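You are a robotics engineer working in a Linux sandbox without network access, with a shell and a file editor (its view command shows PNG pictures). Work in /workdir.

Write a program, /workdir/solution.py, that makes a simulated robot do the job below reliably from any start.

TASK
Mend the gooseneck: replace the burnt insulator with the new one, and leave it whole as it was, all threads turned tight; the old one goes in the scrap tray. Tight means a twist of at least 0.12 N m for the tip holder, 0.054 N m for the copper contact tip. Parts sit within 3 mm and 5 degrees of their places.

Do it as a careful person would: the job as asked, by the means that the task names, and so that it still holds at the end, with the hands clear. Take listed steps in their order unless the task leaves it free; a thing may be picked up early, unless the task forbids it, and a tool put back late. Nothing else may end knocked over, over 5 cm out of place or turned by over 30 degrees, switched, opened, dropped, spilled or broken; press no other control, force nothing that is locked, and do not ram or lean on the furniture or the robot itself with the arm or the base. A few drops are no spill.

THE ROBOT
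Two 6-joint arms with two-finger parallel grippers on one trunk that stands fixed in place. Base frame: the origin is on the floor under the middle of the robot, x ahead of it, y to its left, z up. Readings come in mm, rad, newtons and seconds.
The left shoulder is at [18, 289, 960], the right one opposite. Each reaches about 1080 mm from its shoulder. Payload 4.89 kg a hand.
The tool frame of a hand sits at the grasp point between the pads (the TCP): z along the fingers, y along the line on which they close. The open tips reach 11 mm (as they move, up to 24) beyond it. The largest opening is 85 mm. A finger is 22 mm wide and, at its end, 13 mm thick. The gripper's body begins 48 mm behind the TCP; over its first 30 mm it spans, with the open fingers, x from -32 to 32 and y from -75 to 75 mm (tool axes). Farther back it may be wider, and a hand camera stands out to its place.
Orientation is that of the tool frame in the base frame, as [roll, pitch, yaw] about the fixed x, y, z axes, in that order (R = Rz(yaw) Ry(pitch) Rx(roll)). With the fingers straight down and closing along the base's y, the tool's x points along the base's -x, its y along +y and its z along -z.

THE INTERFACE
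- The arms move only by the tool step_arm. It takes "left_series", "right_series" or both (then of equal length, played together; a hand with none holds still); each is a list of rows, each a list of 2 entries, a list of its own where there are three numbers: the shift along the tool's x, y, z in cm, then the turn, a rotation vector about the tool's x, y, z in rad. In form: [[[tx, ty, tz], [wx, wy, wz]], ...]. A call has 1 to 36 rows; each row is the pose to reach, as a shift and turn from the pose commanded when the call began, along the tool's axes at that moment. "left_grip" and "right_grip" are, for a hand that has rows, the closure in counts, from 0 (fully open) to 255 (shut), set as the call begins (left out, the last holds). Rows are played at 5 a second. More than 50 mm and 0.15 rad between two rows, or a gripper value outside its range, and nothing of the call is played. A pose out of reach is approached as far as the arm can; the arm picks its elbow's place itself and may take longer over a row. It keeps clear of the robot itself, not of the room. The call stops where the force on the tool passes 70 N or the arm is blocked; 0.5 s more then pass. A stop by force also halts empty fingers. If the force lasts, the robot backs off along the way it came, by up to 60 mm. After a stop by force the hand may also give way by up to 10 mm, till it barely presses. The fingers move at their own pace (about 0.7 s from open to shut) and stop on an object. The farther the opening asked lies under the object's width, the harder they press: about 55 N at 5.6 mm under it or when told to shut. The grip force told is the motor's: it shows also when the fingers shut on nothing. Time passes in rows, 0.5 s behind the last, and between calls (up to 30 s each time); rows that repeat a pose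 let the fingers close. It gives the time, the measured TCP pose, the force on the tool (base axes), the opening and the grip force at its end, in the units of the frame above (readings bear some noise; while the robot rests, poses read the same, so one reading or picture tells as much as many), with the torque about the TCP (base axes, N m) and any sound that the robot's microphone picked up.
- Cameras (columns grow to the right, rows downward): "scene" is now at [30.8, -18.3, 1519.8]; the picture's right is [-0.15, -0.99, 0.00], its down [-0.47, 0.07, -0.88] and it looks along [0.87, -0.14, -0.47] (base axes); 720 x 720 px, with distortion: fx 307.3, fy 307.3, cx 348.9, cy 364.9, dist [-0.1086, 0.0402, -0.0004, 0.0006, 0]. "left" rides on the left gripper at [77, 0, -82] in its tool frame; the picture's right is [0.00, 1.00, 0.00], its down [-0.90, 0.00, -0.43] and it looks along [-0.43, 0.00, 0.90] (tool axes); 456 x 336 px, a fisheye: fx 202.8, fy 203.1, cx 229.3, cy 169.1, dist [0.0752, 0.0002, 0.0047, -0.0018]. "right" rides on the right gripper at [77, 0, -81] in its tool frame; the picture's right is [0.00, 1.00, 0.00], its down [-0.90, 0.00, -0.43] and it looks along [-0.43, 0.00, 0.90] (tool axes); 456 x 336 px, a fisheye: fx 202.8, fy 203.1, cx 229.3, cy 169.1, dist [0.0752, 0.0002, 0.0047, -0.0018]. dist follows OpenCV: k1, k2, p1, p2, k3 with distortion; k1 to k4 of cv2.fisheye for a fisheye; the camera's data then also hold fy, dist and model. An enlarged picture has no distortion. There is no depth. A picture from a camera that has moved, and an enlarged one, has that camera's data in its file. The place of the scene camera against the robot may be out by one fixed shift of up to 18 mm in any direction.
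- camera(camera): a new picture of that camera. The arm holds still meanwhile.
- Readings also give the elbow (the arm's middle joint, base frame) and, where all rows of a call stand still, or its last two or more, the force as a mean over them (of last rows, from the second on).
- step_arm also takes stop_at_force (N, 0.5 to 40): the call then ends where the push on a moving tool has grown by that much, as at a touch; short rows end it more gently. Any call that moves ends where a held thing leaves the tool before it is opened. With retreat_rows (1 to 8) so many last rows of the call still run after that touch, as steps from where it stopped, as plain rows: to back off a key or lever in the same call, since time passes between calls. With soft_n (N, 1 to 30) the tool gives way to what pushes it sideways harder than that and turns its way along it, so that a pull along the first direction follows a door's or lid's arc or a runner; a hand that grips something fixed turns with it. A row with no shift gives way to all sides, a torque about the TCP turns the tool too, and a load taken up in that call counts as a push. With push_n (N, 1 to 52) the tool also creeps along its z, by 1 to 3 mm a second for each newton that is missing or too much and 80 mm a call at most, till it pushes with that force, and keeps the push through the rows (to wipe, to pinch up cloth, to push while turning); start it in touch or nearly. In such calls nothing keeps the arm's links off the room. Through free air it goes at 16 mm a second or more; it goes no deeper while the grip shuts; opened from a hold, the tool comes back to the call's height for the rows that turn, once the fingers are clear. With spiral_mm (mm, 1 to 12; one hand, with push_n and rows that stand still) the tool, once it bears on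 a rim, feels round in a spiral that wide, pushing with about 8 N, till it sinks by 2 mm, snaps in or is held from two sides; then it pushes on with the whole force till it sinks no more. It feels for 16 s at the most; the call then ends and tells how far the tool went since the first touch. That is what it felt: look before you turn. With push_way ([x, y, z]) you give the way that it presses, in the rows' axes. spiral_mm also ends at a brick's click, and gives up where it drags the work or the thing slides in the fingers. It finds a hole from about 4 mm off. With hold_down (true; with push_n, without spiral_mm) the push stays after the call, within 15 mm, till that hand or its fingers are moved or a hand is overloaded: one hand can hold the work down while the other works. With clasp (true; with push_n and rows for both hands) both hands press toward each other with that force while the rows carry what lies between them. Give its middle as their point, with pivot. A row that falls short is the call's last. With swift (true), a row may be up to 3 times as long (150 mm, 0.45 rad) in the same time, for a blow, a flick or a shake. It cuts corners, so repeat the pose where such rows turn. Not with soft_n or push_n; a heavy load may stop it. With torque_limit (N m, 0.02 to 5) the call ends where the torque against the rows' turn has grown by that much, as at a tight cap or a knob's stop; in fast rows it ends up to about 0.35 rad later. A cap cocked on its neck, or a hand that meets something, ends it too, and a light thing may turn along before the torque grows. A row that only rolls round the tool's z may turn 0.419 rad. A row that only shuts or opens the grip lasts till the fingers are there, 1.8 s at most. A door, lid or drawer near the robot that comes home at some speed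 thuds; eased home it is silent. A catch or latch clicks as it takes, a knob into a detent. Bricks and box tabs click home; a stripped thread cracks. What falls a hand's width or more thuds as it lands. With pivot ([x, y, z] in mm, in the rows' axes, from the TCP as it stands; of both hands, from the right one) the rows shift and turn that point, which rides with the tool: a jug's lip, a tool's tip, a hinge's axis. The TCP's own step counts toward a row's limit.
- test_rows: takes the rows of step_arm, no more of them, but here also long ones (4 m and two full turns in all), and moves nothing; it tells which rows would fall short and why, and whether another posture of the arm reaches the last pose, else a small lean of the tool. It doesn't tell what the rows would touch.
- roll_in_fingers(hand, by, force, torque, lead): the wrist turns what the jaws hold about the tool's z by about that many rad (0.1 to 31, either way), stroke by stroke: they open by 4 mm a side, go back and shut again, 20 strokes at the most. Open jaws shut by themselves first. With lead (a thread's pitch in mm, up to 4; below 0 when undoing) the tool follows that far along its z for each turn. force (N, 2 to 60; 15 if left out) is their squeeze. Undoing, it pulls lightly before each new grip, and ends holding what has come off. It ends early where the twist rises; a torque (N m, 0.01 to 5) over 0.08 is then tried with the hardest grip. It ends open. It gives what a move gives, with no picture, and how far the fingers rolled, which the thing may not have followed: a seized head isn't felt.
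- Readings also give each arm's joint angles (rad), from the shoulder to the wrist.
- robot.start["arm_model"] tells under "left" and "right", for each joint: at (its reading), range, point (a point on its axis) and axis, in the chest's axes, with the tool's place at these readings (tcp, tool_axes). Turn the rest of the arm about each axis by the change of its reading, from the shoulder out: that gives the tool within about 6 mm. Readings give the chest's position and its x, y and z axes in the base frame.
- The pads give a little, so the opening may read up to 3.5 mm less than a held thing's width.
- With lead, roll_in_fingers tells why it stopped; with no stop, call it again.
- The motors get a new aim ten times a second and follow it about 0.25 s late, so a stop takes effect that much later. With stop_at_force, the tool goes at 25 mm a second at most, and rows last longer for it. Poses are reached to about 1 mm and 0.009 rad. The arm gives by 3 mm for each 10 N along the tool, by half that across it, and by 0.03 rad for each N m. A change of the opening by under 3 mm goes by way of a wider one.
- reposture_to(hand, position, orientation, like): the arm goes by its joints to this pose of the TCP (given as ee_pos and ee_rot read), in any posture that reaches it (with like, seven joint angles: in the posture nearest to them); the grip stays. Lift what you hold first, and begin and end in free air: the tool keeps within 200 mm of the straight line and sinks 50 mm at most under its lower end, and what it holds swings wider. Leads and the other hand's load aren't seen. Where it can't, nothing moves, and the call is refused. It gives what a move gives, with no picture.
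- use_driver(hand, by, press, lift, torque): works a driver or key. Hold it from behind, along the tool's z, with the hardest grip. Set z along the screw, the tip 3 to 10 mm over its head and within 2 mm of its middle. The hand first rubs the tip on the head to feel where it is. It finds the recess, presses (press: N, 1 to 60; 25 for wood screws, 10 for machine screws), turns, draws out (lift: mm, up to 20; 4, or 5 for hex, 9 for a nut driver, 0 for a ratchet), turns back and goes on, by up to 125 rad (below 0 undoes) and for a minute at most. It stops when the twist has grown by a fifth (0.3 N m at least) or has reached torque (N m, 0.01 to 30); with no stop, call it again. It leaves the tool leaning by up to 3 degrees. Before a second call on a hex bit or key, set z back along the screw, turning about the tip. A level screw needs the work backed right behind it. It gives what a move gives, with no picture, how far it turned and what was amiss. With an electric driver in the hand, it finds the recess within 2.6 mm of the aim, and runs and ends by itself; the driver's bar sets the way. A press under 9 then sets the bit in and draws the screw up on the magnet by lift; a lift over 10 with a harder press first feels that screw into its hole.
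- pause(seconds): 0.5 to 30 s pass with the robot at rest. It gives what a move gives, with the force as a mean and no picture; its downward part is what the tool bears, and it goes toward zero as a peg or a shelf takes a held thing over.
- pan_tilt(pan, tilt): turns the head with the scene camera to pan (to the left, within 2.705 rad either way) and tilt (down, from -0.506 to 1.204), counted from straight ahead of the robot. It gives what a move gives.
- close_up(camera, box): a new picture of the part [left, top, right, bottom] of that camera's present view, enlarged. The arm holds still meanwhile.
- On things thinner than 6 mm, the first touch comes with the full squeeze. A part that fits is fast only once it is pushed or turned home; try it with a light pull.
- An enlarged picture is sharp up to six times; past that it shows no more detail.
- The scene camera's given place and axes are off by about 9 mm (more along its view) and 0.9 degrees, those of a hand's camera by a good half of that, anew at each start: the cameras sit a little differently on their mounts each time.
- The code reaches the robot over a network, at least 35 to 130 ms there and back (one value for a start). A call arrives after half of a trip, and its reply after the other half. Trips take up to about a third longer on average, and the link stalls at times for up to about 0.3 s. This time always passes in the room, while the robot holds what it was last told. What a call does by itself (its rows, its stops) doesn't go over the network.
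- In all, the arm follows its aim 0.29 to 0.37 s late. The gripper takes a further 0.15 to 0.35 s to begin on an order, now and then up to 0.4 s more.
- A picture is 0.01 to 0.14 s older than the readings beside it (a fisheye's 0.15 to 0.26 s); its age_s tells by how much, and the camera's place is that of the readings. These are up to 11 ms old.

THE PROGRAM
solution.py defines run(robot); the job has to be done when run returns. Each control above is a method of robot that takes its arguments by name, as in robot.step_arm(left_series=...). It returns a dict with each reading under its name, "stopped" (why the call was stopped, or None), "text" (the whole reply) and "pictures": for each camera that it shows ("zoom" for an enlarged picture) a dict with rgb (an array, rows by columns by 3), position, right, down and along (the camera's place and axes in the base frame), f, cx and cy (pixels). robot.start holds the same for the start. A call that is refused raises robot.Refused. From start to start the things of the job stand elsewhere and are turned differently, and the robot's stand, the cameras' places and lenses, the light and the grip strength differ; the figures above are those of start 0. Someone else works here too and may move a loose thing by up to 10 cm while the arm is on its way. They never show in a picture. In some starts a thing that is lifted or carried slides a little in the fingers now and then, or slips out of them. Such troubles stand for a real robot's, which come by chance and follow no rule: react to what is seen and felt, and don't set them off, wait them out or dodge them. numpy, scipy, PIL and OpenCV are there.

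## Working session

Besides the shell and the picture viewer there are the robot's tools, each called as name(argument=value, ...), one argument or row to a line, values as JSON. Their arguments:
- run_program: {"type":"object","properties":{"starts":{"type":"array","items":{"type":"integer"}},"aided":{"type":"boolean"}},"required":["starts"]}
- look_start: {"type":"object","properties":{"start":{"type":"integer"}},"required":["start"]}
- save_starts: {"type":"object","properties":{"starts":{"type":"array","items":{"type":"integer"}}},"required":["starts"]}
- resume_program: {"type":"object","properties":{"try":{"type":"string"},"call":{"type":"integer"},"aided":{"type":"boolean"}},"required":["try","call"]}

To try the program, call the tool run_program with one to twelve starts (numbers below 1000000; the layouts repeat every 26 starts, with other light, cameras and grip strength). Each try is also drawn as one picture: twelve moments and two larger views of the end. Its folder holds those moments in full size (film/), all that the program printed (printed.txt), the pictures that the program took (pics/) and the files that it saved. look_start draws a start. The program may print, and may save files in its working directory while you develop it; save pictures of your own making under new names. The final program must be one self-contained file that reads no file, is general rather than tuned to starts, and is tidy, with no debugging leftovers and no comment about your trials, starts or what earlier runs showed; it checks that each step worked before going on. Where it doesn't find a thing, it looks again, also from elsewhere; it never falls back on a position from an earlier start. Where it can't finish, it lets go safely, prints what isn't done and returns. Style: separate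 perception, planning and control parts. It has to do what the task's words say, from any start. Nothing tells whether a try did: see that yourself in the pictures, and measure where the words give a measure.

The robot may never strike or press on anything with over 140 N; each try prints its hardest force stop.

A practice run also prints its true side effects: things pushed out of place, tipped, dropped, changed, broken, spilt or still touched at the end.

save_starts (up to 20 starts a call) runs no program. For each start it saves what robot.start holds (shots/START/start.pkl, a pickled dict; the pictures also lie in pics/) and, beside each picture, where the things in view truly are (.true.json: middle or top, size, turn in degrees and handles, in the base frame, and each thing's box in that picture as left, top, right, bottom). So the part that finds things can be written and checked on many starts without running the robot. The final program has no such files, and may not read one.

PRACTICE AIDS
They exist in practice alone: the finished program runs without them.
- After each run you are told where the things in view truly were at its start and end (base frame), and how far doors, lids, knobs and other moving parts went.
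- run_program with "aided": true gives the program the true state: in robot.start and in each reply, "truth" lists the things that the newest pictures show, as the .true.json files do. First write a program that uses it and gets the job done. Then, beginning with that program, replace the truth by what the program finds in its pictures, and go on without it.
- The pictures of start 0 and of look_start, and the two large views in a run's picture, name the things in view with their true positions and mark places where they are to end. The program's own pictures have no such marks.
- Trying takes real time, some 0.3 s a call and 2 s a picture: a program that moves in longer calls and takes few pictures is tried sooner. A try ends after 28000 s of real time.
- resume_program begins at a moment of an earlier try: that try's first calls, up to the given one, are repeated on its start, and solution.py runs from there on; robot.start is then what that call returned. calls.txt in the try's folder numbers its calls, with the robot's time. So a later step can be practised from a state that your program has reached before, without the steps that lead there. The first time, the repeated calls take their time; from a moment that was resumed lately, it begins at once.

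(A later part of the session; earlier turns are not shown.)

```bash
cd /workdir/dev; cat src/5_control*
```

```text
# ----------------------------------------------------------------------------
# Control
# ----------------------------------------------------------------------------

class Link:
    """The robot and its latest readings."""

    def __init__(self, robot):
        self.robot, self.readings = robot, dict(robot.start)
        self.at_rest = True

    def call(self, name, **arguments):
        try:
            reply = getattr(self.robot, name)(**arguments)
        except self.robot.Refused as refusal:
            raise Trouble(f"the robot refused: {refusal}") from refusal
        self.readings.update(reply)
        self.at_rest = name != "step_arm"
        return reply


class Arm:
    """One arm with its gripper and its camera."""

    STILL = (np.zeros(3), np.zeros(3))

    def __init__(self, link, side, room):
        self.link, self.side, self.load = link, side, None
        start = link.robot.start
        shoulder = start["chest position"] + np.dot(start["arm_model"][side]["point"][0], start["chest axes"])
        self.planner, self.eye = Planner(room, shoulder), Eye(start["pictures"][side], self.tool)
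        self.rest = Stance(shoulder + REST, 0.0)
        self._resync()

    def read(self, name):
        return self.link.readings[f"{self.side}_{name}"]

    @property
    def tool(self):
        return Pose(self.read("ee_pos"), Rotation.from_euler("xyz", self.read("ee_rot")).as_matrix())

    @property
    def opening(self):
        return self.read("opening")

    @property
    def holding(self):
        return self.opening > (0.7 * self.load.width if self.load else 3) and self.read("gripper_force") > 5

    @property
    def carried(self):
        """The pose of the load."""
        return self.tool @ self.load.hold

    def _resync(self):
        """Take the measured pose as the commanded one, as the robot does after a stop."""
        self.commanded, joints = self.tool, self.read("joint angles")
        x, y, z = self.commanded.axes.T
        roughly = self.planner.inward * (joints[0] - joints[6])
        yaw = roughly + wrapped(math.atan2(-y[0], y[1]) - roughly)
        self.aim = Stance(self.commanded.origin, yaw, math.atan2(-x[2], -z[2]))

    def _play(self, rows, end, expected_stop=None, **options):
        """Play rows that lead to the stance `end`; True if they ended early in the expected way."""
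        series = [[(np.asarray(shift) / 10).tolist(), np.asarray(twist).tolist()] for shift, twist in rows]
        reply = self.link.call("step_arm", **{f"{self.side}_series": series}, **options)
        stop, fell_short = reply["stopped"], "out of reach" in reply["text"]
        self.aim, self.commanded = end, end.pose
        if stop or fell_short or "soft_n" in options or "push_n" in options:
            self._resync()
        if self.load and not self.holding:
            raise Trouble("it slipped out of the fingers")
        if stop and (expected_stop is None or expected_stop not in stop):
            raise Trouble(stop)
        if fell_short and not stop and self.aim.effort(end) > 20:
            raise Trouble("the arm fell short of its goal")
        return bool(stop)

    def _follow(self, stances, **options):
        steps = [self.commanded.inverse() @ stance.pose for stance in stances]
        rows = [(step.origin, Rotation.from_matrix(step.axes).as_rotvec()) for step in steps]
        shift, twist = rows[0]
        lead_in = np.linspace(0, 1, math.ceil(np.linalg.norm(twist) / 0.14) + 1)[1:-1]
        rows = [(share * shift, share * twist) for share in lead_in] + rows
        return self._play(rows, stances[-1], "as much as was asked", **options)

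    def move(self, goal, pace=40.0, **options):
        """Go straight to a stance at `pace` mm a row, slowing at the end; True if a touch ended the move."""
        distance, angle = self.aim.gap(goal)
        longest = 1 / max(1, distance / pace, angle / 0.13)
        shares, step = [1.0], min(longest, 3 / max(3, distance))
        while shares[0] - step > 1e-6:
            shares.insert(0, shares[0] - step)
            step = min(longest, 2.2 * step)
        stances = [self.aim.toward(goal, share) for share in shares]
        return any(self._follow(stances[k:k + 22], **options) for k in range(0, len(stances), 22))

    def travel(self, goal, opening=None):
        """Go to a stance round everything that is known, the empty fingers at that opening."""
        if opening is not None and not self.load and abs(opening - self.opening) > 3:
            self.set_fingers(opening)
        for stop in self.planner.route(self.aim, goal, self.opening, self.load):
            self.move(stop, 20 if self.load else 40)

    def settle(self, goal):
        """Take out the last error of position."""
        if self.aim.gap(goal)[1] > 0.01:
            self.move(goal, 6)
        for gain in (1, 0.7, 0.7, 0.7):
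            error = self.tool.origin - goal.position
            if abs(error).max() < 0.6:
                return
            self._follow([self.aim.shifted(-gain * error)])

    def descend(self, goal):
        """Move down into a narrow place, making sure that nothing is met."""
        if self.move(goal, 6, stop_at_force=5):
            raise Trouble("the hand met something on its way down")
        self.settle(goal)

    def touch_down(self, stance, doubt):
        """Lower the hand until it feels the ground that is expected at that stance; False if it does not."""
        return (self.move(stance.shifted(UP * 4), 6, stop_at_force=3)
                or self.move(stance.shifted(-UP * doubt), 1.2, stop_at_force=2.5))

    def press(self, force):
        """Push straight down with that force, feeling round for the way in."""
        way = (self.commanded.axes.T @ -UP).tolist()
        self._play([self.STILL] * 3, self.aim, "", push_n=force, spiral_mm=3, push_way=way)

    def roll(self, angle, rise=0.0, rate=0.41, **options):
        """Turn the upright hand to the left by that angle as it rises; True if a twist ended the move."""
        shares = np.linspace(0, 1, math.ceil(abs(angle) / rate) + 1)[1:]
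        end = Stance(self.aim.position + UP * rise, self.aim.yaw + angle, self.aim.lean)
        return self._play([(-UP * rise * share, -UP * angle * share) for share in shares], end,
                          "the torque grew", **options)

    def twist(self):
        """The mean twist with which the hand turns to the right."""
        return np.mean([self.link.call("pause", seconds=0.5)[f"{self.side}_torque"][2] for _ in range(5)])

    def comes_free(self):
        """Pull lightly at the load; it is left raised a little if it follows."""
        start, height = self.aim, self.tool.origin[2]
        if not self.move(start.shifted(UP * 6), 1.5, stop_at_force=5) and self.tool.origin[2] > height + 4:
            return True
        self.move(start)
        return False

    def set_fingers(self, opening):
        counts = int(np.clip(round((WIDE_OPEN - opening) * 3), 0, 255))
        self._follow([self.aim], **{f"{self.side}_grip": counts})

    def take_hold(self, load):
        self.set_fingers(0 if load.part.entry else load.width - 7)
        if not self.holding or not 0.7 * load.width < self.opening < 1.17 * load.width + 1.5:
            raise Trouble("the fingers did not close on it")
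        self.load = load

    def release(self, play=12.0):
        width, self.load = self.load.width, None
        self.set_fingers(width + play)

    def look(self, points=None):
        """A wide picture, or one enlarged round these points."""
        if not self.link.at_rest:
            self.link.call("pause", seconds=0.5)
        if points is None:
            picture = self.link.call("camera", camera=self.side)["pictures"][self.side]
        else:
            box = self.eye.box_round(points, self.tool)
            picture = self.link.call("close_up", camera=self.side, box=box)["pictures"]["zoom"]
        return View(picture, self.eye, self.tool, self.opening)

    def check_hold(self):
        """See whether the load has slid in the fingers, and allow for it."""
        part, skin = self.load.part, self.carried.to_world(self.load.part.shape.skin)
        view = self.look(np.concatenate([skin, skin - UP * min(part.shape.length / 2, 30)]))
        self.load = replace(self.load, hold=find_in_hand(view, part, self.load.hold))


def surroundings(point, half):
    return point + lattice((-half, half), (-half, half), [0])


class Scout:
    """Moves the cameras about to keep the knowledge of the room true."""

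    SURVEY_PLACES = ((600, -330, 1150), (620, -130, 1130), (560, 40, 1180), (560, -520, 1180), (450, -250, 1280))
    SIDES_AND_LEANS = ((0, 0.6), (1.6, 0.35), (2.6, -0.35), (0, 0.15), (-1.5, 0.35), (-2.6, -0.2))

    def __init__(self, room, right, left):
        self.room, self.right, self.left = room, right, left

    def use(self, arm):
        """Make way for an arm by sending the other one to rest."""
        other = self.left if arm is self.right else self.right
        if other.aim.gap(other.rest)[0] > 20:
            other.travel(other.rest)
        return arm

    def nearer(self, point):
        """The arm that has the shorter way to a point; the right one, which does the fitting, if both are near."""
        return self.right if point[1] < 100 else self.left

    def survey(self):
        """Find the neck, calibrate both cameras on it, and map the bench."""
        wide = self._find_neck(self.use(self.right))
        self._chart(wide)
        views = self._views_of_neck(self.right, 165, self.SIDES_AND_LEANS, wide)
        self._calibrate(views, (10, 10, 15, 0.05))
        self._chart(wide)
        self._feel_bench_height(self.right)
        self._calibrate(views, (3, 3, 0.1, 0.02))
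        views = self._views_of_neck(self.use(self.left), 230, ((0, 0.6), (1.2, 0.35), (-1.2, 0.35)), wide)
        self._calibrate(views, (1e-3, 1e-3, 1e-3, 1e-5))
        self._chart(wide)
        self.find_fixture(self.left, TRAY)

    def _find_neck(self, arm):
        wide = []
        for place in self.SURVEY_PLACES:
            arm.travel(Stance(np.array(place, float), 0.0, 0.1), WIDE_OPEN)
            wide.append(arm.look())
            for spot in blue_spots(wide[-1], wide[:-1]):
                neck = find_neck(arm.look(surroundings(spot, 170)), spot)
                if neck:
                    self.room.set_neck(neck)
                    return wide
        raise Trouble("the neck is not in sight")

    def _chart(self, wide):
        room = self.room
        room.map = BenchMap(wide, room.neck)
        room.leaflet = room.map.leaflet()
        for shape, rough in ((BLOCK, room.map.block()), (TRAY, room.map.tray())):
            if rough:
                room.fixtures[shape] = rough

    def _views_of_neck(self, arm, distance, sides_and_leans, wide):
        """Enlarged views of the neck from several sides; a wide view from each is added to `wide`."""
        views, neck = [], self.room.neck
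        for side, lean in sides_and_leans:
            stance = arm.planner.lookout(neck.origin + 100 * UP, distance, side, lean, size=250)
            if stance:
                arm.travel(stance, WIDE_OPEN)
                views.append(arm.look(neck.to_world(WHOLE_NECK.skin)))
                wide.append(arm.look())
        return views

    def _calibrate(self, views, neck_spread):
        neck = calibrate(views, self.room.neck, neck_spread) if views else None
        if neck is None:
            raise Trouble("the neck's outline does not fit the pictures")
        self.room.set_neck(neck)

    def _feel_bench_height(self, arm):
        """Touch the block's top with shut fingers, as pictures tell heights least well."""
        top = self.find_fixture(arm, BLOCK).to_world(UP * BLOCK.height)
        top[2] = self.room.neck.origin[2] + BLOCK.height
        touching = Stance(top + FINGERTIP * UP, arm.planner.ahead(top))
        arm.travel(touching.shifted(UP * 20), 0)
        if not arm.touch_down(touching.shifted(UP * 3), 10):
            raise Trouble("the block was not felt")
        self.room.set_neck(self.room.neck.shifted(UP * (arm.tool.origin - touching.position)[2]))
        arm.move(touching.shifted(UP * HOVER))

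    def find_fixture(self, arm, shape):
        """Look where the block or the tray is now."""
        guess = self.room.fixtures.get(shape)
        if guess is None:
            raise Trouble("the block or the scrap tray is not in sight")
        for distance, doubt, side in ((120, 40, 0.0), (250, 120, 0.0), (250, 120, 1.6)):
            stance = arm.planner.lookout(guess.origin, distance, side, size=90)
            if stance:
                arm.travel(stance)
                view = arm.look(surroundings(guess.origin, shape.half.max() + doubt))
                pose = find_fixture([view], shape, guess, doubt)
                if pose:
                    self.room.fixtures[shape] = pose
                    return pose
        raise Trouble("the block or the scrap tray is not where it was")

    def see(self, arm, part, doubt):
        """Look from where the hand is, at a part that should be near its known place."""
        guess = self.room.places[part]
        skin = guess.to_world(part.shape.skin)
        view = arm.look(np.concatenate([skin + corner for corner in surroundings(0, doubt)]))
        pose, fit = find_near([view], part, guess, doubt)
        if fit < SEEN * (1 if pose.axis[2] > 0.99 else 0.75):
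            raise Trouble("it is not where it was")
        self.room.places[part] = pose
        return pose

    def see_on_neck(self, part, from_here=False):
        """Whether the part is on the neck, seen from up to three sides; notes how high it sits."""
        arm, seat, views = self.use(self.right), self.room.seat(part), []
        room_above = part.mouth - part.seat + 3
        skin = seat.to_world(part.shape.skin)
        for side in ([None] if from_here else []) + [0.0, 1.2, -1.2]:
            if side is not None:
                top = seat.origin + UP * part.shape.length
                stance = arm.planner.lookout(top, 75, side, 0.42, size=100, opening=50)
                if stance is None:
                    continue
                arm.travel(stance, 50)
            views.append(arm.look(np.concatenate([skin, skin + UP * min(room_above, 35)])))
            pose, fit = find_on_axis(views, part, seat, room_above)
            rise = self.room.rise(part, pose)
            seated = rise < 2 and pose.axis[2] > math.cos(0.07)
            if fit > SEEN + 0.05 and (seated or len(views) > 1):
                self.room.places[part] = self.room.seat(part, 0.0 if seated else max(rise, 0.1))
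                return True
        return False

    def search(self, part):
        """Look for a part, first where it was last known and then farther and from other sides."""
        room = self.room
        last = room.places.pop(part, None) or room.map.white_spot() or room.neck
        was_over_neck = apart(last.origin, room.neck.origin) < 70 and room.rise(part, last) > -10
        for count, (spot, side) in enumerate(room.search_spots(last.origin)):
            if was_over_neck and count in (0, 4, 16) and self.see_on_neck(part):
                return
            ground = room.open_ground(part, spot + lattice(span(104, 2), span(104, 2), [0]))
            arm = self.nearer(spot)
            stance = arm.planner.lookout(spot, 230, side, size=130) if len(ground) > 1000 else None
            if stance:
                self.use(arm).travel(stance, WIDE_OPEN)
                pose, fit = self._likeliest([arm.look(surroundings(spot, 125))], part, ground, (0, 90, 180))
                if fit > SEEN * 0.75 and self._confirm(arm, part, pose.to_world(part.shape.middle)):
                    return
        raise Lost(f"the {part.name} is nowhere to be seen")

    def _likeliest(self, views, part, ground, tilts):
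        """The best pose for the part over these ground points that has its colour too, and how well it fits."""
        guesses = candidates(views, part, ground, np.radians(tilts))
        for view in views:
            bench = self.room.map.cells[self.room.map.elbow_room > 8]
            wood = view.colours(bench[view.sees(bench)] if view.sees(bench).sum() > 20 else ground)
            guesses = [pose for pose in guesses if has_tint(view, part, pose, np.median(wood, 0))]
        return best_fit(views, part, guesses)

    def _confirm(self, arm, part, middle):
        """Take a close look from two sides at something that may be the part."""
        views, size = [], part.shape.length / 2 + 20
        for side in (-0.9, 0.9, 2.4, -2.4):
            stance = len(views) < 2 and arm.planner.lookout(middle, 80 + size, side, 0.15, size=size, opening=60)
            if stance and (not views or arm.aim.effort(stance) > 60):
                arm.travel(stance, 60)
                views.append(arm.look(surroundings(middle, size + 20)))
        if not views:
            return False
        ground = self.room.open_ground(part, middle + lattice(span(18, 2), span(18, 2), [0]))
        rises = (0, 7, 14, -TIP_SHANK) if part is TIP else (0, 7, 14)
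        ground = np.concatenate([ground + UP * rise for rise in rises])
        pose, fit = self._likeliest(views, part, ground, (0, 20, 70, 90, 110, 180))
        if fit < SEEN or np.mean([view.weakest_side(part.shape, pose) for view in views]) < SEEN / 2:
            return False
        self.room.places[part] = pose
        return True
```

```bash
cd /workdir/dev; cat src/6_job*; cat dg.sh; cat lib.py rp.py data.py
```

```text
# ----------------------------------------------------------------------------
# The job
# ----------------------------------------------------------------------------

class Job:
    """The steps of the repair.  Each starts from wherever its part is known to be."""

    ATTEMPTS = 7

    def __init__(self, robot):
        self.link, self.room = Link(robot), Room()
        self.right, self.left = Arm(self.link, "right", self.room), Arm(self.link, "left", self.room)
        self.scout = Scout(self.room, self.right, self.left)

    def run(self):
        steps = [("look over the bench", self.look_round, NEW)]
        steps += [(f"take off the {part.name}", self.strip, part) for part in (*OVER_INSULATOR[::-1], BURNT)]
        steps += [(f"fit the {part.name}", self.fit, part) for part in (NEW, *OVER_INSULATOR)]
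        steps += [(f"scrap the {BURNT.name}", self.scrap, BURNT)]
        try:
            while steps:
                self.persist(*steps[0])
                steps.pop(0)
            print("Done: the neck is whole and tight, and the burnt insulator is in the scrap tray.")
        except Lost as reason:
            print(f"Stopped: {reason}. Not done: {'; '.join(title for title, _, _ in steps)}.")
        finally:
            self.withdraw()

    def persist(self, title, step, part):
        """Do a step; after trouble, free the hands, find the part and do it again."""
        for attempt in range(self.ATTEMPTS):
            try:
                if attempt and step != self.look_round:
                    self.free_hands()
                    self.scout.search(part)
                return step(part)
            except Trouble as trouble:
                print(f"While trying to {title}: {trouble}.")
        raise Lost(f"could not {title}")

    def free_hands(self, let_go=False):
        """Leave any load in a safe place and lift the hands clear."""
        room = self.room
        self.link.call("pause", seconds=1)
        for arm in (self.right, self.left):
            if arm.aim.gap(arm.rest)[0] < 20:
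                continue
            if arm.load:
                part = arm.load.part
                room.places[part] = arm.carried
                if let_go or room.on_neck(part) or not arm.holding:
                    arm.release()
            elif arm.holding or arm.opening < 30:
                arm.set_fingers(arm.opening + 14)
            self.lift_clear(arm)
            if arm.load:
                self.park(arm)

    def lift_clear(self, arm):
        """Raise the hand out of whatever it is close to, as far as it reaches."""
        cloud = self.room.obstacles(arm.load and arm.load.part)
        lowest = arm.aim.no_lower_than(self.room.neck.origin[2] + HOVER + FINGERTIP)
        lifts = [lowest.shifted(UP * rise) for rise in range(0, 120, 5)]
        arm.move(max(lifts, key=lambda lift: min(12, arm.planner.clearance(lift, arm.opening, cloud, arm.load))), 10)

    def withdraw(self):
        """Put down whatever is still held and take the hands away from the bench."""
        for last_try in (False, False, True) if self.room.neck else ():
            try:
                self.free_hands(let_go=last_try)
                for arm in (self.right, self.left):
                    arm.travel(arm.rest)
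                return
            except (Trouble, Lost) as reason:
                print(f"While withdrawing the hands: {reason}.")

    # The steps

    def look_round(self, part):
        self.scout.survey()
        self.scout.search(part)

    def strip(self, part):
        if not self.room.on_neck(part):
            return
        self.take_on_neck(part)
        if part.tight:
            self.unscrew(part)
        self.draw_out(self.right, self.room.mouth(part)[2])
        self.park(self.right)

    def fit(self, part):
        room, arm, mouth = self.room, self.right, self.room.mouth(part)
        if not room.on_neck(part):
            self.bring_over(arm, room.gate(part), mouth, self.fetch(arm, part, arm.planner.fitting_yaw))
        elif part.tight or room.rise(part, room.places[part]) > 0:
            self.take_on_neck(part)
        if arm.load:
            if not self.slide_down(arm, mouth[2], part.mouth - part.seat - part.entry):
                raise Trouble("it does not slide down")
            if part.tight:
                self.screw_home(part)
            elif part.entry:
                self.snap_home(part)
            room.places[part] = room.seat(part)
            arm.release()
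            arm.move(arm.aim.no_lower_than(arm.planner.neck_grasp(part).hover.position[2]), 12)
        if not self.scout.see_on_neck(part, from_here=True) or room.rise(part, room.places[part]) > 0:
            raise Trouble("it is not seen on its seat")

    def scrap(self, part):
        if self.room.in_tray(part):
            return
        arm = self.tray_arm()
        self.fetch(arm, part, lambda load: self.tray_yaw(arm, load))
        self.scout.find_fixture(arm, TRAY)
        yaw = self.tray_yaw(arm, arm.load)
        if yaw is None:
            raise Trouble("the hand does not fit into the tray")
        self.set_down(arm, self.room.grounded(self.room.fixtures[TRAY].origin), yaw)
        if not self.room.in_tray(part):
            raise Trouble("it is not in the tray")

    # Taking and putting down

    def tray_arm(self):
        """The arm that has the shorter way to the tray."""
        tray = self.room.fixtures[TRAY].origin
        return min((self.right, self.left), key=lambda arm: apart(tray, arm.planner.shoulder))

    def tray_yaw(self, arm, load):
        floor = self.room.grounded(self.room.fixtures[TRAY].origin)
        return next(arm.planner.setting_yaws(load, floor, 0), None)

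    def take_on_neck(self, part):
        arm = self.scout.use(self.right)
        grasp = arm.planner.neck_grasp(part)
        arm.travel(grasp.hover, grasp.opening)
        arm.descend(grasp.stance)
        arm.take_hold(grasp.load)

    def draw_out(self, arm, height):
        """Pull the load straight up until it is seen to be clear of that height."""
        for _ in range(3):
            arm.move(arm.aim.shifted(UP * (height + 10 - arm.carried.origin[2])), 5, soft_n=2.5)
            arm.check_hold()
            if arm.carried.origin[2] > height + 5:
                return
        raise Trouble("it does not come off")

    def fetch(self, arm, part, plan):
        """Get the part into the arm's hand, held so that `plan` has a yaw for it, and return that yaw.

        A part that lies, or stands awkwardly or too far off, is first stood on a free spot.
        """
        for _ in range(5):
            picker = self.make_room(part, arm)
            self.pick_up(self.scout.use(picker), part)
            yaw = plan(arm.load) if picker is arm else None
            if yaw is not None:
                return yaw
            self.park(picker)
        raise Trouble("no good hold on it is found")

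    def picker(self, part, first_choice, makeshift):
        """An arm that can take the part, or None."""
        arms = sorted((self.right, self.left), key=lambda arm: arm is not first_choice)
        return next((arm for arm in arms if arm.planner.grasp(part, makeshift)), None)

    def make_room(self, part, first_choice):
        """Move away the loose parts that hem this one in, until an arm can take it; gives that arm."""
        for makeshift, reach in ((False, 22), (True, 120)):
            picker = self.picker(part, first_choice, makeshift)
            for neighbour in self.room.neighbours(part, reach):
                if not picker and self.picker(neighbour, self.right, makeshift):
                    self.room.hemmed_in = part
                    self.persist(f"move the {neighbour.name} aside", self.move_aside, neighbour)
                    self.room.hemmed_in = None
                    picker = self.picker(part, first_choice, makeshift)
            if picker:
                return picker
        raise Trouble("the fingers cannot get at it")

    def move_aside(self, part):
        arm = self.picker(part, self.right, makeshift=False) or self.picker(part, self.right, makeshift=True)
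        if arm:
            self.pick_up(self.scout.use(arm), part)
            self.park(arm)

    def pick_up(self, arm, part):
        """Take a resting part, looking at it from above and again just before the fingers close."""
        for looks in itertools.count():
            grasp = arm.planner.grasp(part)
            if grasp is None:
                raise Trouble("the fingers cannot get at it")
            distance, angle = arm.aim.gap(grasp.hover)
            arm.travel(grasp.hover, grasp.opening)
            if looks > 2 or looks and distance < 6 and angle < 0.3:
                break
            self.scout.see(arm, part, 10)
        arm.planner.failures.append(grasp.stance)
        arm.descend(grasp.stance)
        planned = self.room.places[part].to_world(part.shape.middle)
        error = self.scout.see(arm, part, 4).to_world(part.shape.middle) - planned
        arm.settle(grasp.stance.shifted(error * (1, 1, 0)))
        arm.take_hold(grasp.load)
        arm.move(grasp.hover.shifted(error), 8)
        arm.planner.failures.clear()
        arm.check_hold()

    def park(self, arm):
        """Stand the load on the bench, or in the block if it cannot stand alone."""
        load = arm.load
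        if load.part is TIP and not load.turns_left and self.stand_in_block(arm):
            return
        taker = self.tray_arm() if load.part is BURNT else self.right
        self.set_down(arm, *arm.planner.parking(arm.load, taker.planner))

    def set_down(self, arm, spot, yaw):
        part = arm.load.part
        arm.travel(arm.load.resting(spot, yaw).shifted(UP * HOVER))
        arm.check_hold()
        stance = arm.load.resting(spot, yaw)
        arm.travel(stance.no_lower_than(arm.aim.position[2]))
        if not arm.touch_down(stance, 4 + stance.pose.to_world(FINGERTIP * UP)[2] - spot[2]):
            raise Trouble("the ground was not felt under it")
        self.leave(arm, self.room.dropped(part, arm.carried))

    def leave(self, arm, pose):
        """Let go of a load that has been put down in that pose, and see that it stays."""
        part = arm.load.part
        self.room.places[part] = pose
        arm.release(14)
        arm.move(arm.aim.shifted(UP * lift_over(part)), 10)
        self.scout.see(arm, part, 6)

    def stand_in_block(self, arm):
        """Put the contact tip into a hole of the block; False if that cannot be done."""
        block = self.scout.find_fixture(arm, BLOCK)
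        for hole in BLOCK_HOLES:
            mouth = block.to_world((*hole, BLOCK.height))
            foot = mouth - TIP_SHANK * UP
            yaw = next(arm.planner.setting_yaws(arm.load, foot, -1.5), None)
            if yaw is not None:
                self.bring_over(arm, mouth + UP * (HOVER - BLOCK.height), mouth, yaw)
                arm.move(arm.load.standing(foot, yaw), 1.2, stop_at_force=2.5)
                if arm.carried.origin[2] < foot[2] + 2.2 or self.slide_down(arm, mouth[2], TIP_SHANK):
                    self.leave(arm, Pose(foot))
                    return True
                break
        return False

    # Fitting

    def bring_over(self, arm, halt, mouth, yaw):
        """Bring the load's foot just over a mouth, by way of a halt at which the hold is checked."""
        arm.travel(arm.load.standing(halt, yaw))
        arm.check_hold()
        arm.travel(arm.load.standing(mouth + 10 * UP, yaw))
        arm.check_hold()
        arm.move(arm.load.standing(mouth + 10 * UP, yaw))
        arm.descend(arm.load.standing(mouth + 4 * UP, yaw))

    def slide_down(self, arm, height, depth):
        """Press the load down until its foot is that deep under a height; False if it jams and is drawn out."""
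        stalls = 0
        while stalls < 2:
            before = arm.carried.origin[2]
            arm.press(3 if arm.load.part.tight else 5)
            if arm.carried.origin[2] < height - depth + 2.2:
                return True
            stalls += arm.carried.origin[2] > before - 1
        self.draw_out(arm, height)
        return False

    def snap_home(self, part):
        """Push a tight fitting part straight on to its seat, and leave it upright."""
        arm = self.right
        seated = arm.load.standing(self.room.seat(part).origin, arm.aim.yaw)
        for _ in range(3):
            arm.settle(seated.no_lower_than(arm.aim.position[2]))
            arm.move(seated.shifted(-UP * 7), 2, stop_at_force=25)
            arm.move(replace(seated, position=np.append(seated.position[:2], arm.tool.origin[2])))
            if self.room.rise(part, arm.carried) < 2:
                break
            arm.press(5)
        arm.settle(arm.aim)

    def stroke(self, way, rise, **options):
        """Turn a threaded part as far as the wrist goes; gives its new rise and whether a twist stopped it."""
        arm, yaw = self.right, self.right.aim.yaw
        angle = way * arm.planner.roll_left(arm.aim, way)
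        lead = 0.0 if "push_n" in options else max(angle * PITCH / math.tau, -rise)
        stopped = abs(angle) > 0.05 and arm.roll(angle, lead, **options)
        return max(0.0, rise + (arm.aim.yaw - yaw) * PITCH / math.tau), stopped

    def grip_anew(self, part, way, rise):
        """Let go of a threaded part, turn back by whole flats and take hold of it again."""
        arm = self.right
        self.room.places[part] = self.room.seat(part, rise)
        arm.release(10)
        arm.roll(-way * FLAT * (arm.planner.roll_left(arm.aim, -way) // FLAT))
        stance, load = gripping(part, self.room.places[part], arm.aim.yaw, 0.0)
        arm.settle(stance)
        arm.take_hold(load)

    def unscrew(self, part):
        rise = self.room.rise(part, self.room.places[part])
        for _ in range(9):
            rise, _ = self.stroke(1, min(rise, part.entry))
            if rise > part.entry - 1.2 and self.right.comes_free():
                return
            self.grip_anew(part, 1, min(rise, part.entry))
        raise Trouble("it does not come off its thread")

    def screw_home(self, part):
        arm, turning = self.right, {"rate": 0.17, "torque_limit": 0.06 + part.tight / 2}
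        rise = min(part.entry, self.room.rise(part, arm.carried))
        rise, snug = self.stroke(-1, rise, push_n=3, **turning)
        if rise > 2.5 and arm.comes_free():
            self.draw_out(arm, self.room.mouth(part)[2])
            raise Trouble("its thread has not caught")
        for _ in range(9):
            if not snug or arm.planner.roll_left(arm.aim, -1) < 0.5:
                self.grip_anew(part, -1, rise)
            if snug and self.tighten(part):
                return
            rise, snug = self.stroke(-1, rise, **turning)
        raise Trouble("it does not turn tight")

    def tighten(self, part):
        """Turn on in small steps until the twist is ample or the flats begin to prise the fingers open."""
        arm = self.right
        twists = [arm.twist()]
        while len(twists) < 16 and twists[-1] < 2.3 * part.tight and arm.opening < 1.11 * part.width:
            arm.roll(-0.04, rate=0.02)
            twists.append(arm.twist())
        print(f"The {part.name} took a twist of {max(twists):.2f} N m; it needs {part.tight} N m.")
        return max(twists) > 1.12 * part.tight


def run(robot):
    Job(robot).run()
#!/bin/sh
# digest of a log: dg.sh run [from [to]] (call numbers)
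awk -v a=${2:-0} -v b=${3:-99999} '{n=substr($0,2,4)+0} n>=a && n<=b' /workdir/runs/$1/log.txt | grep -vE '= best_fit|= twist|= stroke|> (park|fetch|draw_out|take_on_neck|free_hands|bring_over|slide_down)|force on the tool changed|sank and bears|comes_free' | sed -E 's/stopped in row [0-9]+ //; s/ age=0//; s/ -> None//; s/sq=True//; s/  +/ /g' | cut -c1-${W:-175}
import glob,sys,time,pickle,types
src=''.join(open(f).read() for f in sorted(glob.glob('/workdir/dev/src/*.py')))
open('/tmp/sol.py','w').write(src)
exec(compile(src,'/tmp/sol.py','exec'))
from data import *
np.set_printoptions(precision=2,suppress=True,linewidth=170)
def tool_of(p,rot): return Pose(p,Rotation.from_euler('xyz',rot).as_matrix())
def eye_of(L,side='right'):
    l=[l for l in L if l.get('side')==side and 'zoom' not in l['file']][0]
    return Eye(load_pic(l['file']),tool_of(l['p'],l['rot']))
def view(l,eye):
    pic=load_pic(l['file']); v=View(pic,eye,tool_of(l['p'],l['rot']),l['opening']); v.raw=pic['rgb']; return v
def truth(l,name): return [t for t in l['truth'] if name in t['name']][0]
KEY={'nozzle':NOZZLE,'copper':TIP,'diffuser':DIFFUSER,'holder':HOLDER,'sleeve':SLEEVE,'green':SEAL,'burnt':BURNT,'new':NEW}
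def draw(v,shape=None,pose=None,S=1,cloud=None):
    im=cv2.resize(np.uint8(getattr(v,'raw',v.rgb)),None,fx=S,fy=S,interpolation=cv2.INTER_CUBIC)
    if shape is not None:
        _,pix,nor=v.outline(shape,pose); d=np.linalg.norm(v.to_edges(pix,nor),axis=1)
        for p,e in zip(pix,d): cv2.circle(im,tuple(int(round(x)) for x in (p+.5)*S-.5),S,(0,255,0) if e<2 else (255,0,0),-1)
    if cloud is not None:
        for p in v.project(cloud): cv2.circle(im,tuple(int(round(x)) for x in np.clip((p+.5)*S-.5,-99,9999)),S,(255,0,255),-1)
    return im
RUNS=[r.split('/')[-1] for r in sorted(glob.glob('/workdir/runs/01[34]*'))]
from lib import *
PARTS={p.name:p for p in KEY.values()}
def pics(run):
    run='/workdir/runs/'+run; L=pickle.load(open(run+'/pics.pkl','rb'))
    fs=sorted([f for f in glob.glob(run+'/pics/*.png') if not os.path.basename(f).startswith('000_')],key=lambda f:int(os.path.basename(f).split('_')[0]))
    if len(fs)!=len(L): print('pics',len(fs),len(L))
    for l,f in zip(L,fs): l['file']=f
    return [l for l in L if 'file' in l]
P_=lambda t: t and Pose(*t)
_eyes={}
def vw(L,l,final=False):
    key=(id(L),l['side'])
    if key not in _eyes: _eyes[key]=eye_of(L,l['side'])
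    e=_eyes[key]; e.error=(L[-1] if final else l)['state']['arms'][l['side']]['error']; return view(l,e)
def room_at(L,l,with_map=True):
    s=l['state']; r=Room(); r.neck=P_(s['neck']); r.leaflet=P_(s['leaflet'])
    r.fixtures={k:P_(v) for k,v in((BLOCK,s['block']),(TRAY,s['tray'])) if v}; r.places={PARTS[k]:P_(v) for k,v in s['places'].items()}
    if with_map: r.map=BenchMap([vw(L,x,True) for x in L if 'zoom' not in x['file'] and x['tag'].startswith('survey')],r.neck)
    return r
def at(L,n): return max([l for l in L if l['n']<=n],key=lambda l:l['n'])
def RP(room): return Planner(room,np.array([60,-420,960.]))
def LP(room): return Planner(room,np.array([60,420,960.]))
def show(s):
    if isinstance(s,Stance): return f"S({s.position[0]:.0f},{s.position[1]:.0f},{s.position[2]:.0f} y{s.yaw:.2f} l{s.lean:.2f})"
    return s and f"P({s.origin} ax{s.axis})"
def states(run): return pickle.load(open('/workdir/runs/'+run+'/pics.pkl','rb'))
def fake_room(l):
    r=room_at(None,l,False); m=BenchMap.__new__(BenchMap); rows,cols=span(400,4.),span(600,4.)
    m.cells=(r.neck.origin+lattice(rows,cols,[0])).reshape(len(rows),len(cols),3); m.known=np.ones(m.cells.shape[:2],bool); m.inland=m.cells[...,0]-r.neck.origin[0]+200
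    free=(m.inland>0)&~PLATE.covers(r.neck.to_local(m.cells),12)
    for s,p in r.fixtures.items(): free&=~s.covers(p.to_local(m.cells),6)
    if r.leaflet: free&=r.leaflet.to_local(m.cells)[...,0]<-5
    m.elbow_room=cv2.distanceTransform(np.pad(np.uint8(free),1),cv2.DIST_L2,5)[1:-1,1:-1]*4; r.map=m; return r
import glob, json, os, re, numpy as np
from PIL import Image, ImageDraw
def load_pic(f):
    d=json.load(open(f[:-4]+'.json')); d['rgb']=np.array(Image.open(f).convert('RGB'))
    for k in('position','right','down','along'): d[k]=np.array(d[k],float)
    return d
def shots(run):
    run=sorted(glob.glob(f'/workdir/runs/{run}'))[-1]
    log=json.load(open(run+'/log.json'))
    fs=sorted([f for f in glob.glob(run+'/pics/*.png') if not os.path.basename(f).startswith('000_')],key=lambda f:int(os.path.basename(f).split('_')[0]))
    assert len(fs)==len(log),(len(fs),len(log))
    for l,f in zip(log,fs): l['file']=f
    return log
def sheet(ims,labels,S=300,C=6,out='/tmp/m.png'):
    W=Image.new('RGB',(S*C,S*((len(ims)+C-1)//C)))
    for i,(im,l) in enumerate(zip(ims,labels)):
        if isinstance(im,str): im=Image.open(im).convert('RGB')
        elif isinstance(im,np.ndarray): im=Image.fromarray(im)
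        k=S/max(im.size); im=im.resize((int(im.width*k),int(im.height*k)),Image.LANCZOS)
        ImageDraw.Draw(im).text((3,3),l,fill=(255,255,0)); W.paste(im,(i%C*S,i//C*S))
    W.save(out)
```

```bash
cd /workdir/dev; grep -nE 'INJECT|TROUBLE|> search|= search|> move_aside|SOUND' ../runs/032_start404/log.txt | cut -c1-200 | tail -30; echo; grep -nE 'INJECT|TROUBLE|> search|= search|> move_aside|SOUND' ../runs/032_start401/log.txt | cut -c1-200 | tail -12; echo; grep -nE 'INJECT|TROUBLE|> search|= search|> move_aside|SOUND' ../runs/032_start410/log.txt | cut -c1-200 | tail -12
```

```text
12:[  59  121.0] > search new insulator
18:[  72  145.9] = search  -> None P(772.7,-101.2,739.3 y-0.00 t0) err=[-0.3 -0.2 -0.7] true=[773.0, -101.0, 747.0] tilt=0 age=0 cpu9
23:[  80  170.7]   SOUND heard: pop
27:[  83  174.1]    INJECT drop gas nozzle P(0.7,2.4,228.0 y-1.56 t0)
28:[  84  176.7]    TROUBLE it slipped out of the fingers | move S(790.0,-10.0,1059.4 y0.20 l0.35) 20 S(790.0,-10.0,1059.4 y0.20 l0.35) open 31.3 0.0 F [0.3, 0.1, 0.4]
30:[  87  181.6] > search gas nozzle

60:[ 134  320.6]    SOUND heard: thud
61:[ 134  320.6]    TROUBLE it slipped out of the fingers | move S(750.0,-135.7,859.7 y-0.18 l0.00) 20 S(750.0,-135.7,859.7 y-0.18 l0.00) open 15.1 0.0 F [-0.1, 0.3, 0.4]
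63:[ 137  325.5] > search contact tip
69:[ 150  349.7] = search  -> None P(804.3,-110.2,745.3 y1.36 t89) err=[-0.3 -0.3 -0.5] true=[823.0, -109.0, 746.0] tilt=90 age=0 cpu20
124:[ 257  555.6]    INJECT drop green ring P(-51.5,171.0,97.8 y-1.38 t0)
125:[ 258  557.8]    SOUND heard: thud
126:[ 258  557.8]    TROUBLE it slipped out of the fingers | move S(751.9,61.2,810.3 y0.45 l0.00) 20 S(751.9,61.2,810.3 y0.45 l0.00) open 23.7 0.0 F [0.2, -0.3, -0.3]
128:[ 261  562.1] > search green ring
134:[ 272  580.1] = search  -> None P(787.7,-7.4,739.8 y0.00 t0) err=[-0.3 -0.4 -0.2] true=[788.0, -7.0, 744.0] tilt=0 age=0 cpu11
143:[ 286  616.3]    INJECT drop burnt insulator P(-93.0,77.5,45.2 y-1.53 t0)
144:[ 287  618.7]    TROUBLE it slipped out of the fingers | move S(727.9,1.2,810.3 y0.39 l0.00) 20 S(727.9,1.2,810.3 y0.39 l0.00) open 31.4 0.1 F [-0.3, -0.4, 0.0]
146:[ 290  623.5] > search burnt insulator

60:[ 147  300.3] = search  -> None P(673.9,-278.2,745.8 y1.51 t93) err=[ 0.4 -0.  -1.3] true=[681.0, -295.0, 746.0] tilt=94 age=0 cpu22
93:[ 205  427.1]    INJECT drop tip holder P(1.1,129.7,204.8 y0.91 t0)
94:[ 206  429.9]    SOUND heard: thud
95:[ 206  429.9]    TROUBLE it slipped out of the fingers | move S(809.8,-69.5,810.4 y0.27 l0.00) 20 S(809.8,-69.5,810.4 y0.27 l0.00) open 20.0 0.1 F [0.0, -0.5, -0.8]
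97:[ 209  434.6] > search tip holder
103:[ 220  454.0] = search  -> None P(793.1,-61.7,739.3 y0.27 t0) err=[ 0.1  0.3 -0.7] true=[793.0, -62.0, 756.0] tilt=0 age=0 cpu18
146:[ 308  609.2]   INJECT drop new insulator P(-53.0,54.4,127.2 y0.40 t0)
147:[ 309  611.1]   TROUBLE it slipped out of the fingers | move S(764.8,-134.5,954.0 y0.13 l-0.00) 20 S(764.8,-134.5,954.0 y0.13 l-0.00) open 31.5 0.1 F [0.0, -0.1, -0.5]
149:[ 312  615.7] > search new insulator
156:[ 336  656.7] = search  -> None P(742.7,-133.0,739.4 y-0.00 t0) err=[-0.3  0.  -0.6] true=[743.0, -133.0, 747.0] tilt=0 age=0 cpu15
280:[ 636 1173.9]     TROUBLE it is not where it was | see right contact tip 6 S(745.5,-83.5,826.1 y0.28 l0.37) open 25.6 0.1 F [0.3, -0.4, 0.6]
282:[ 639 1178.0] > search contact tip
```

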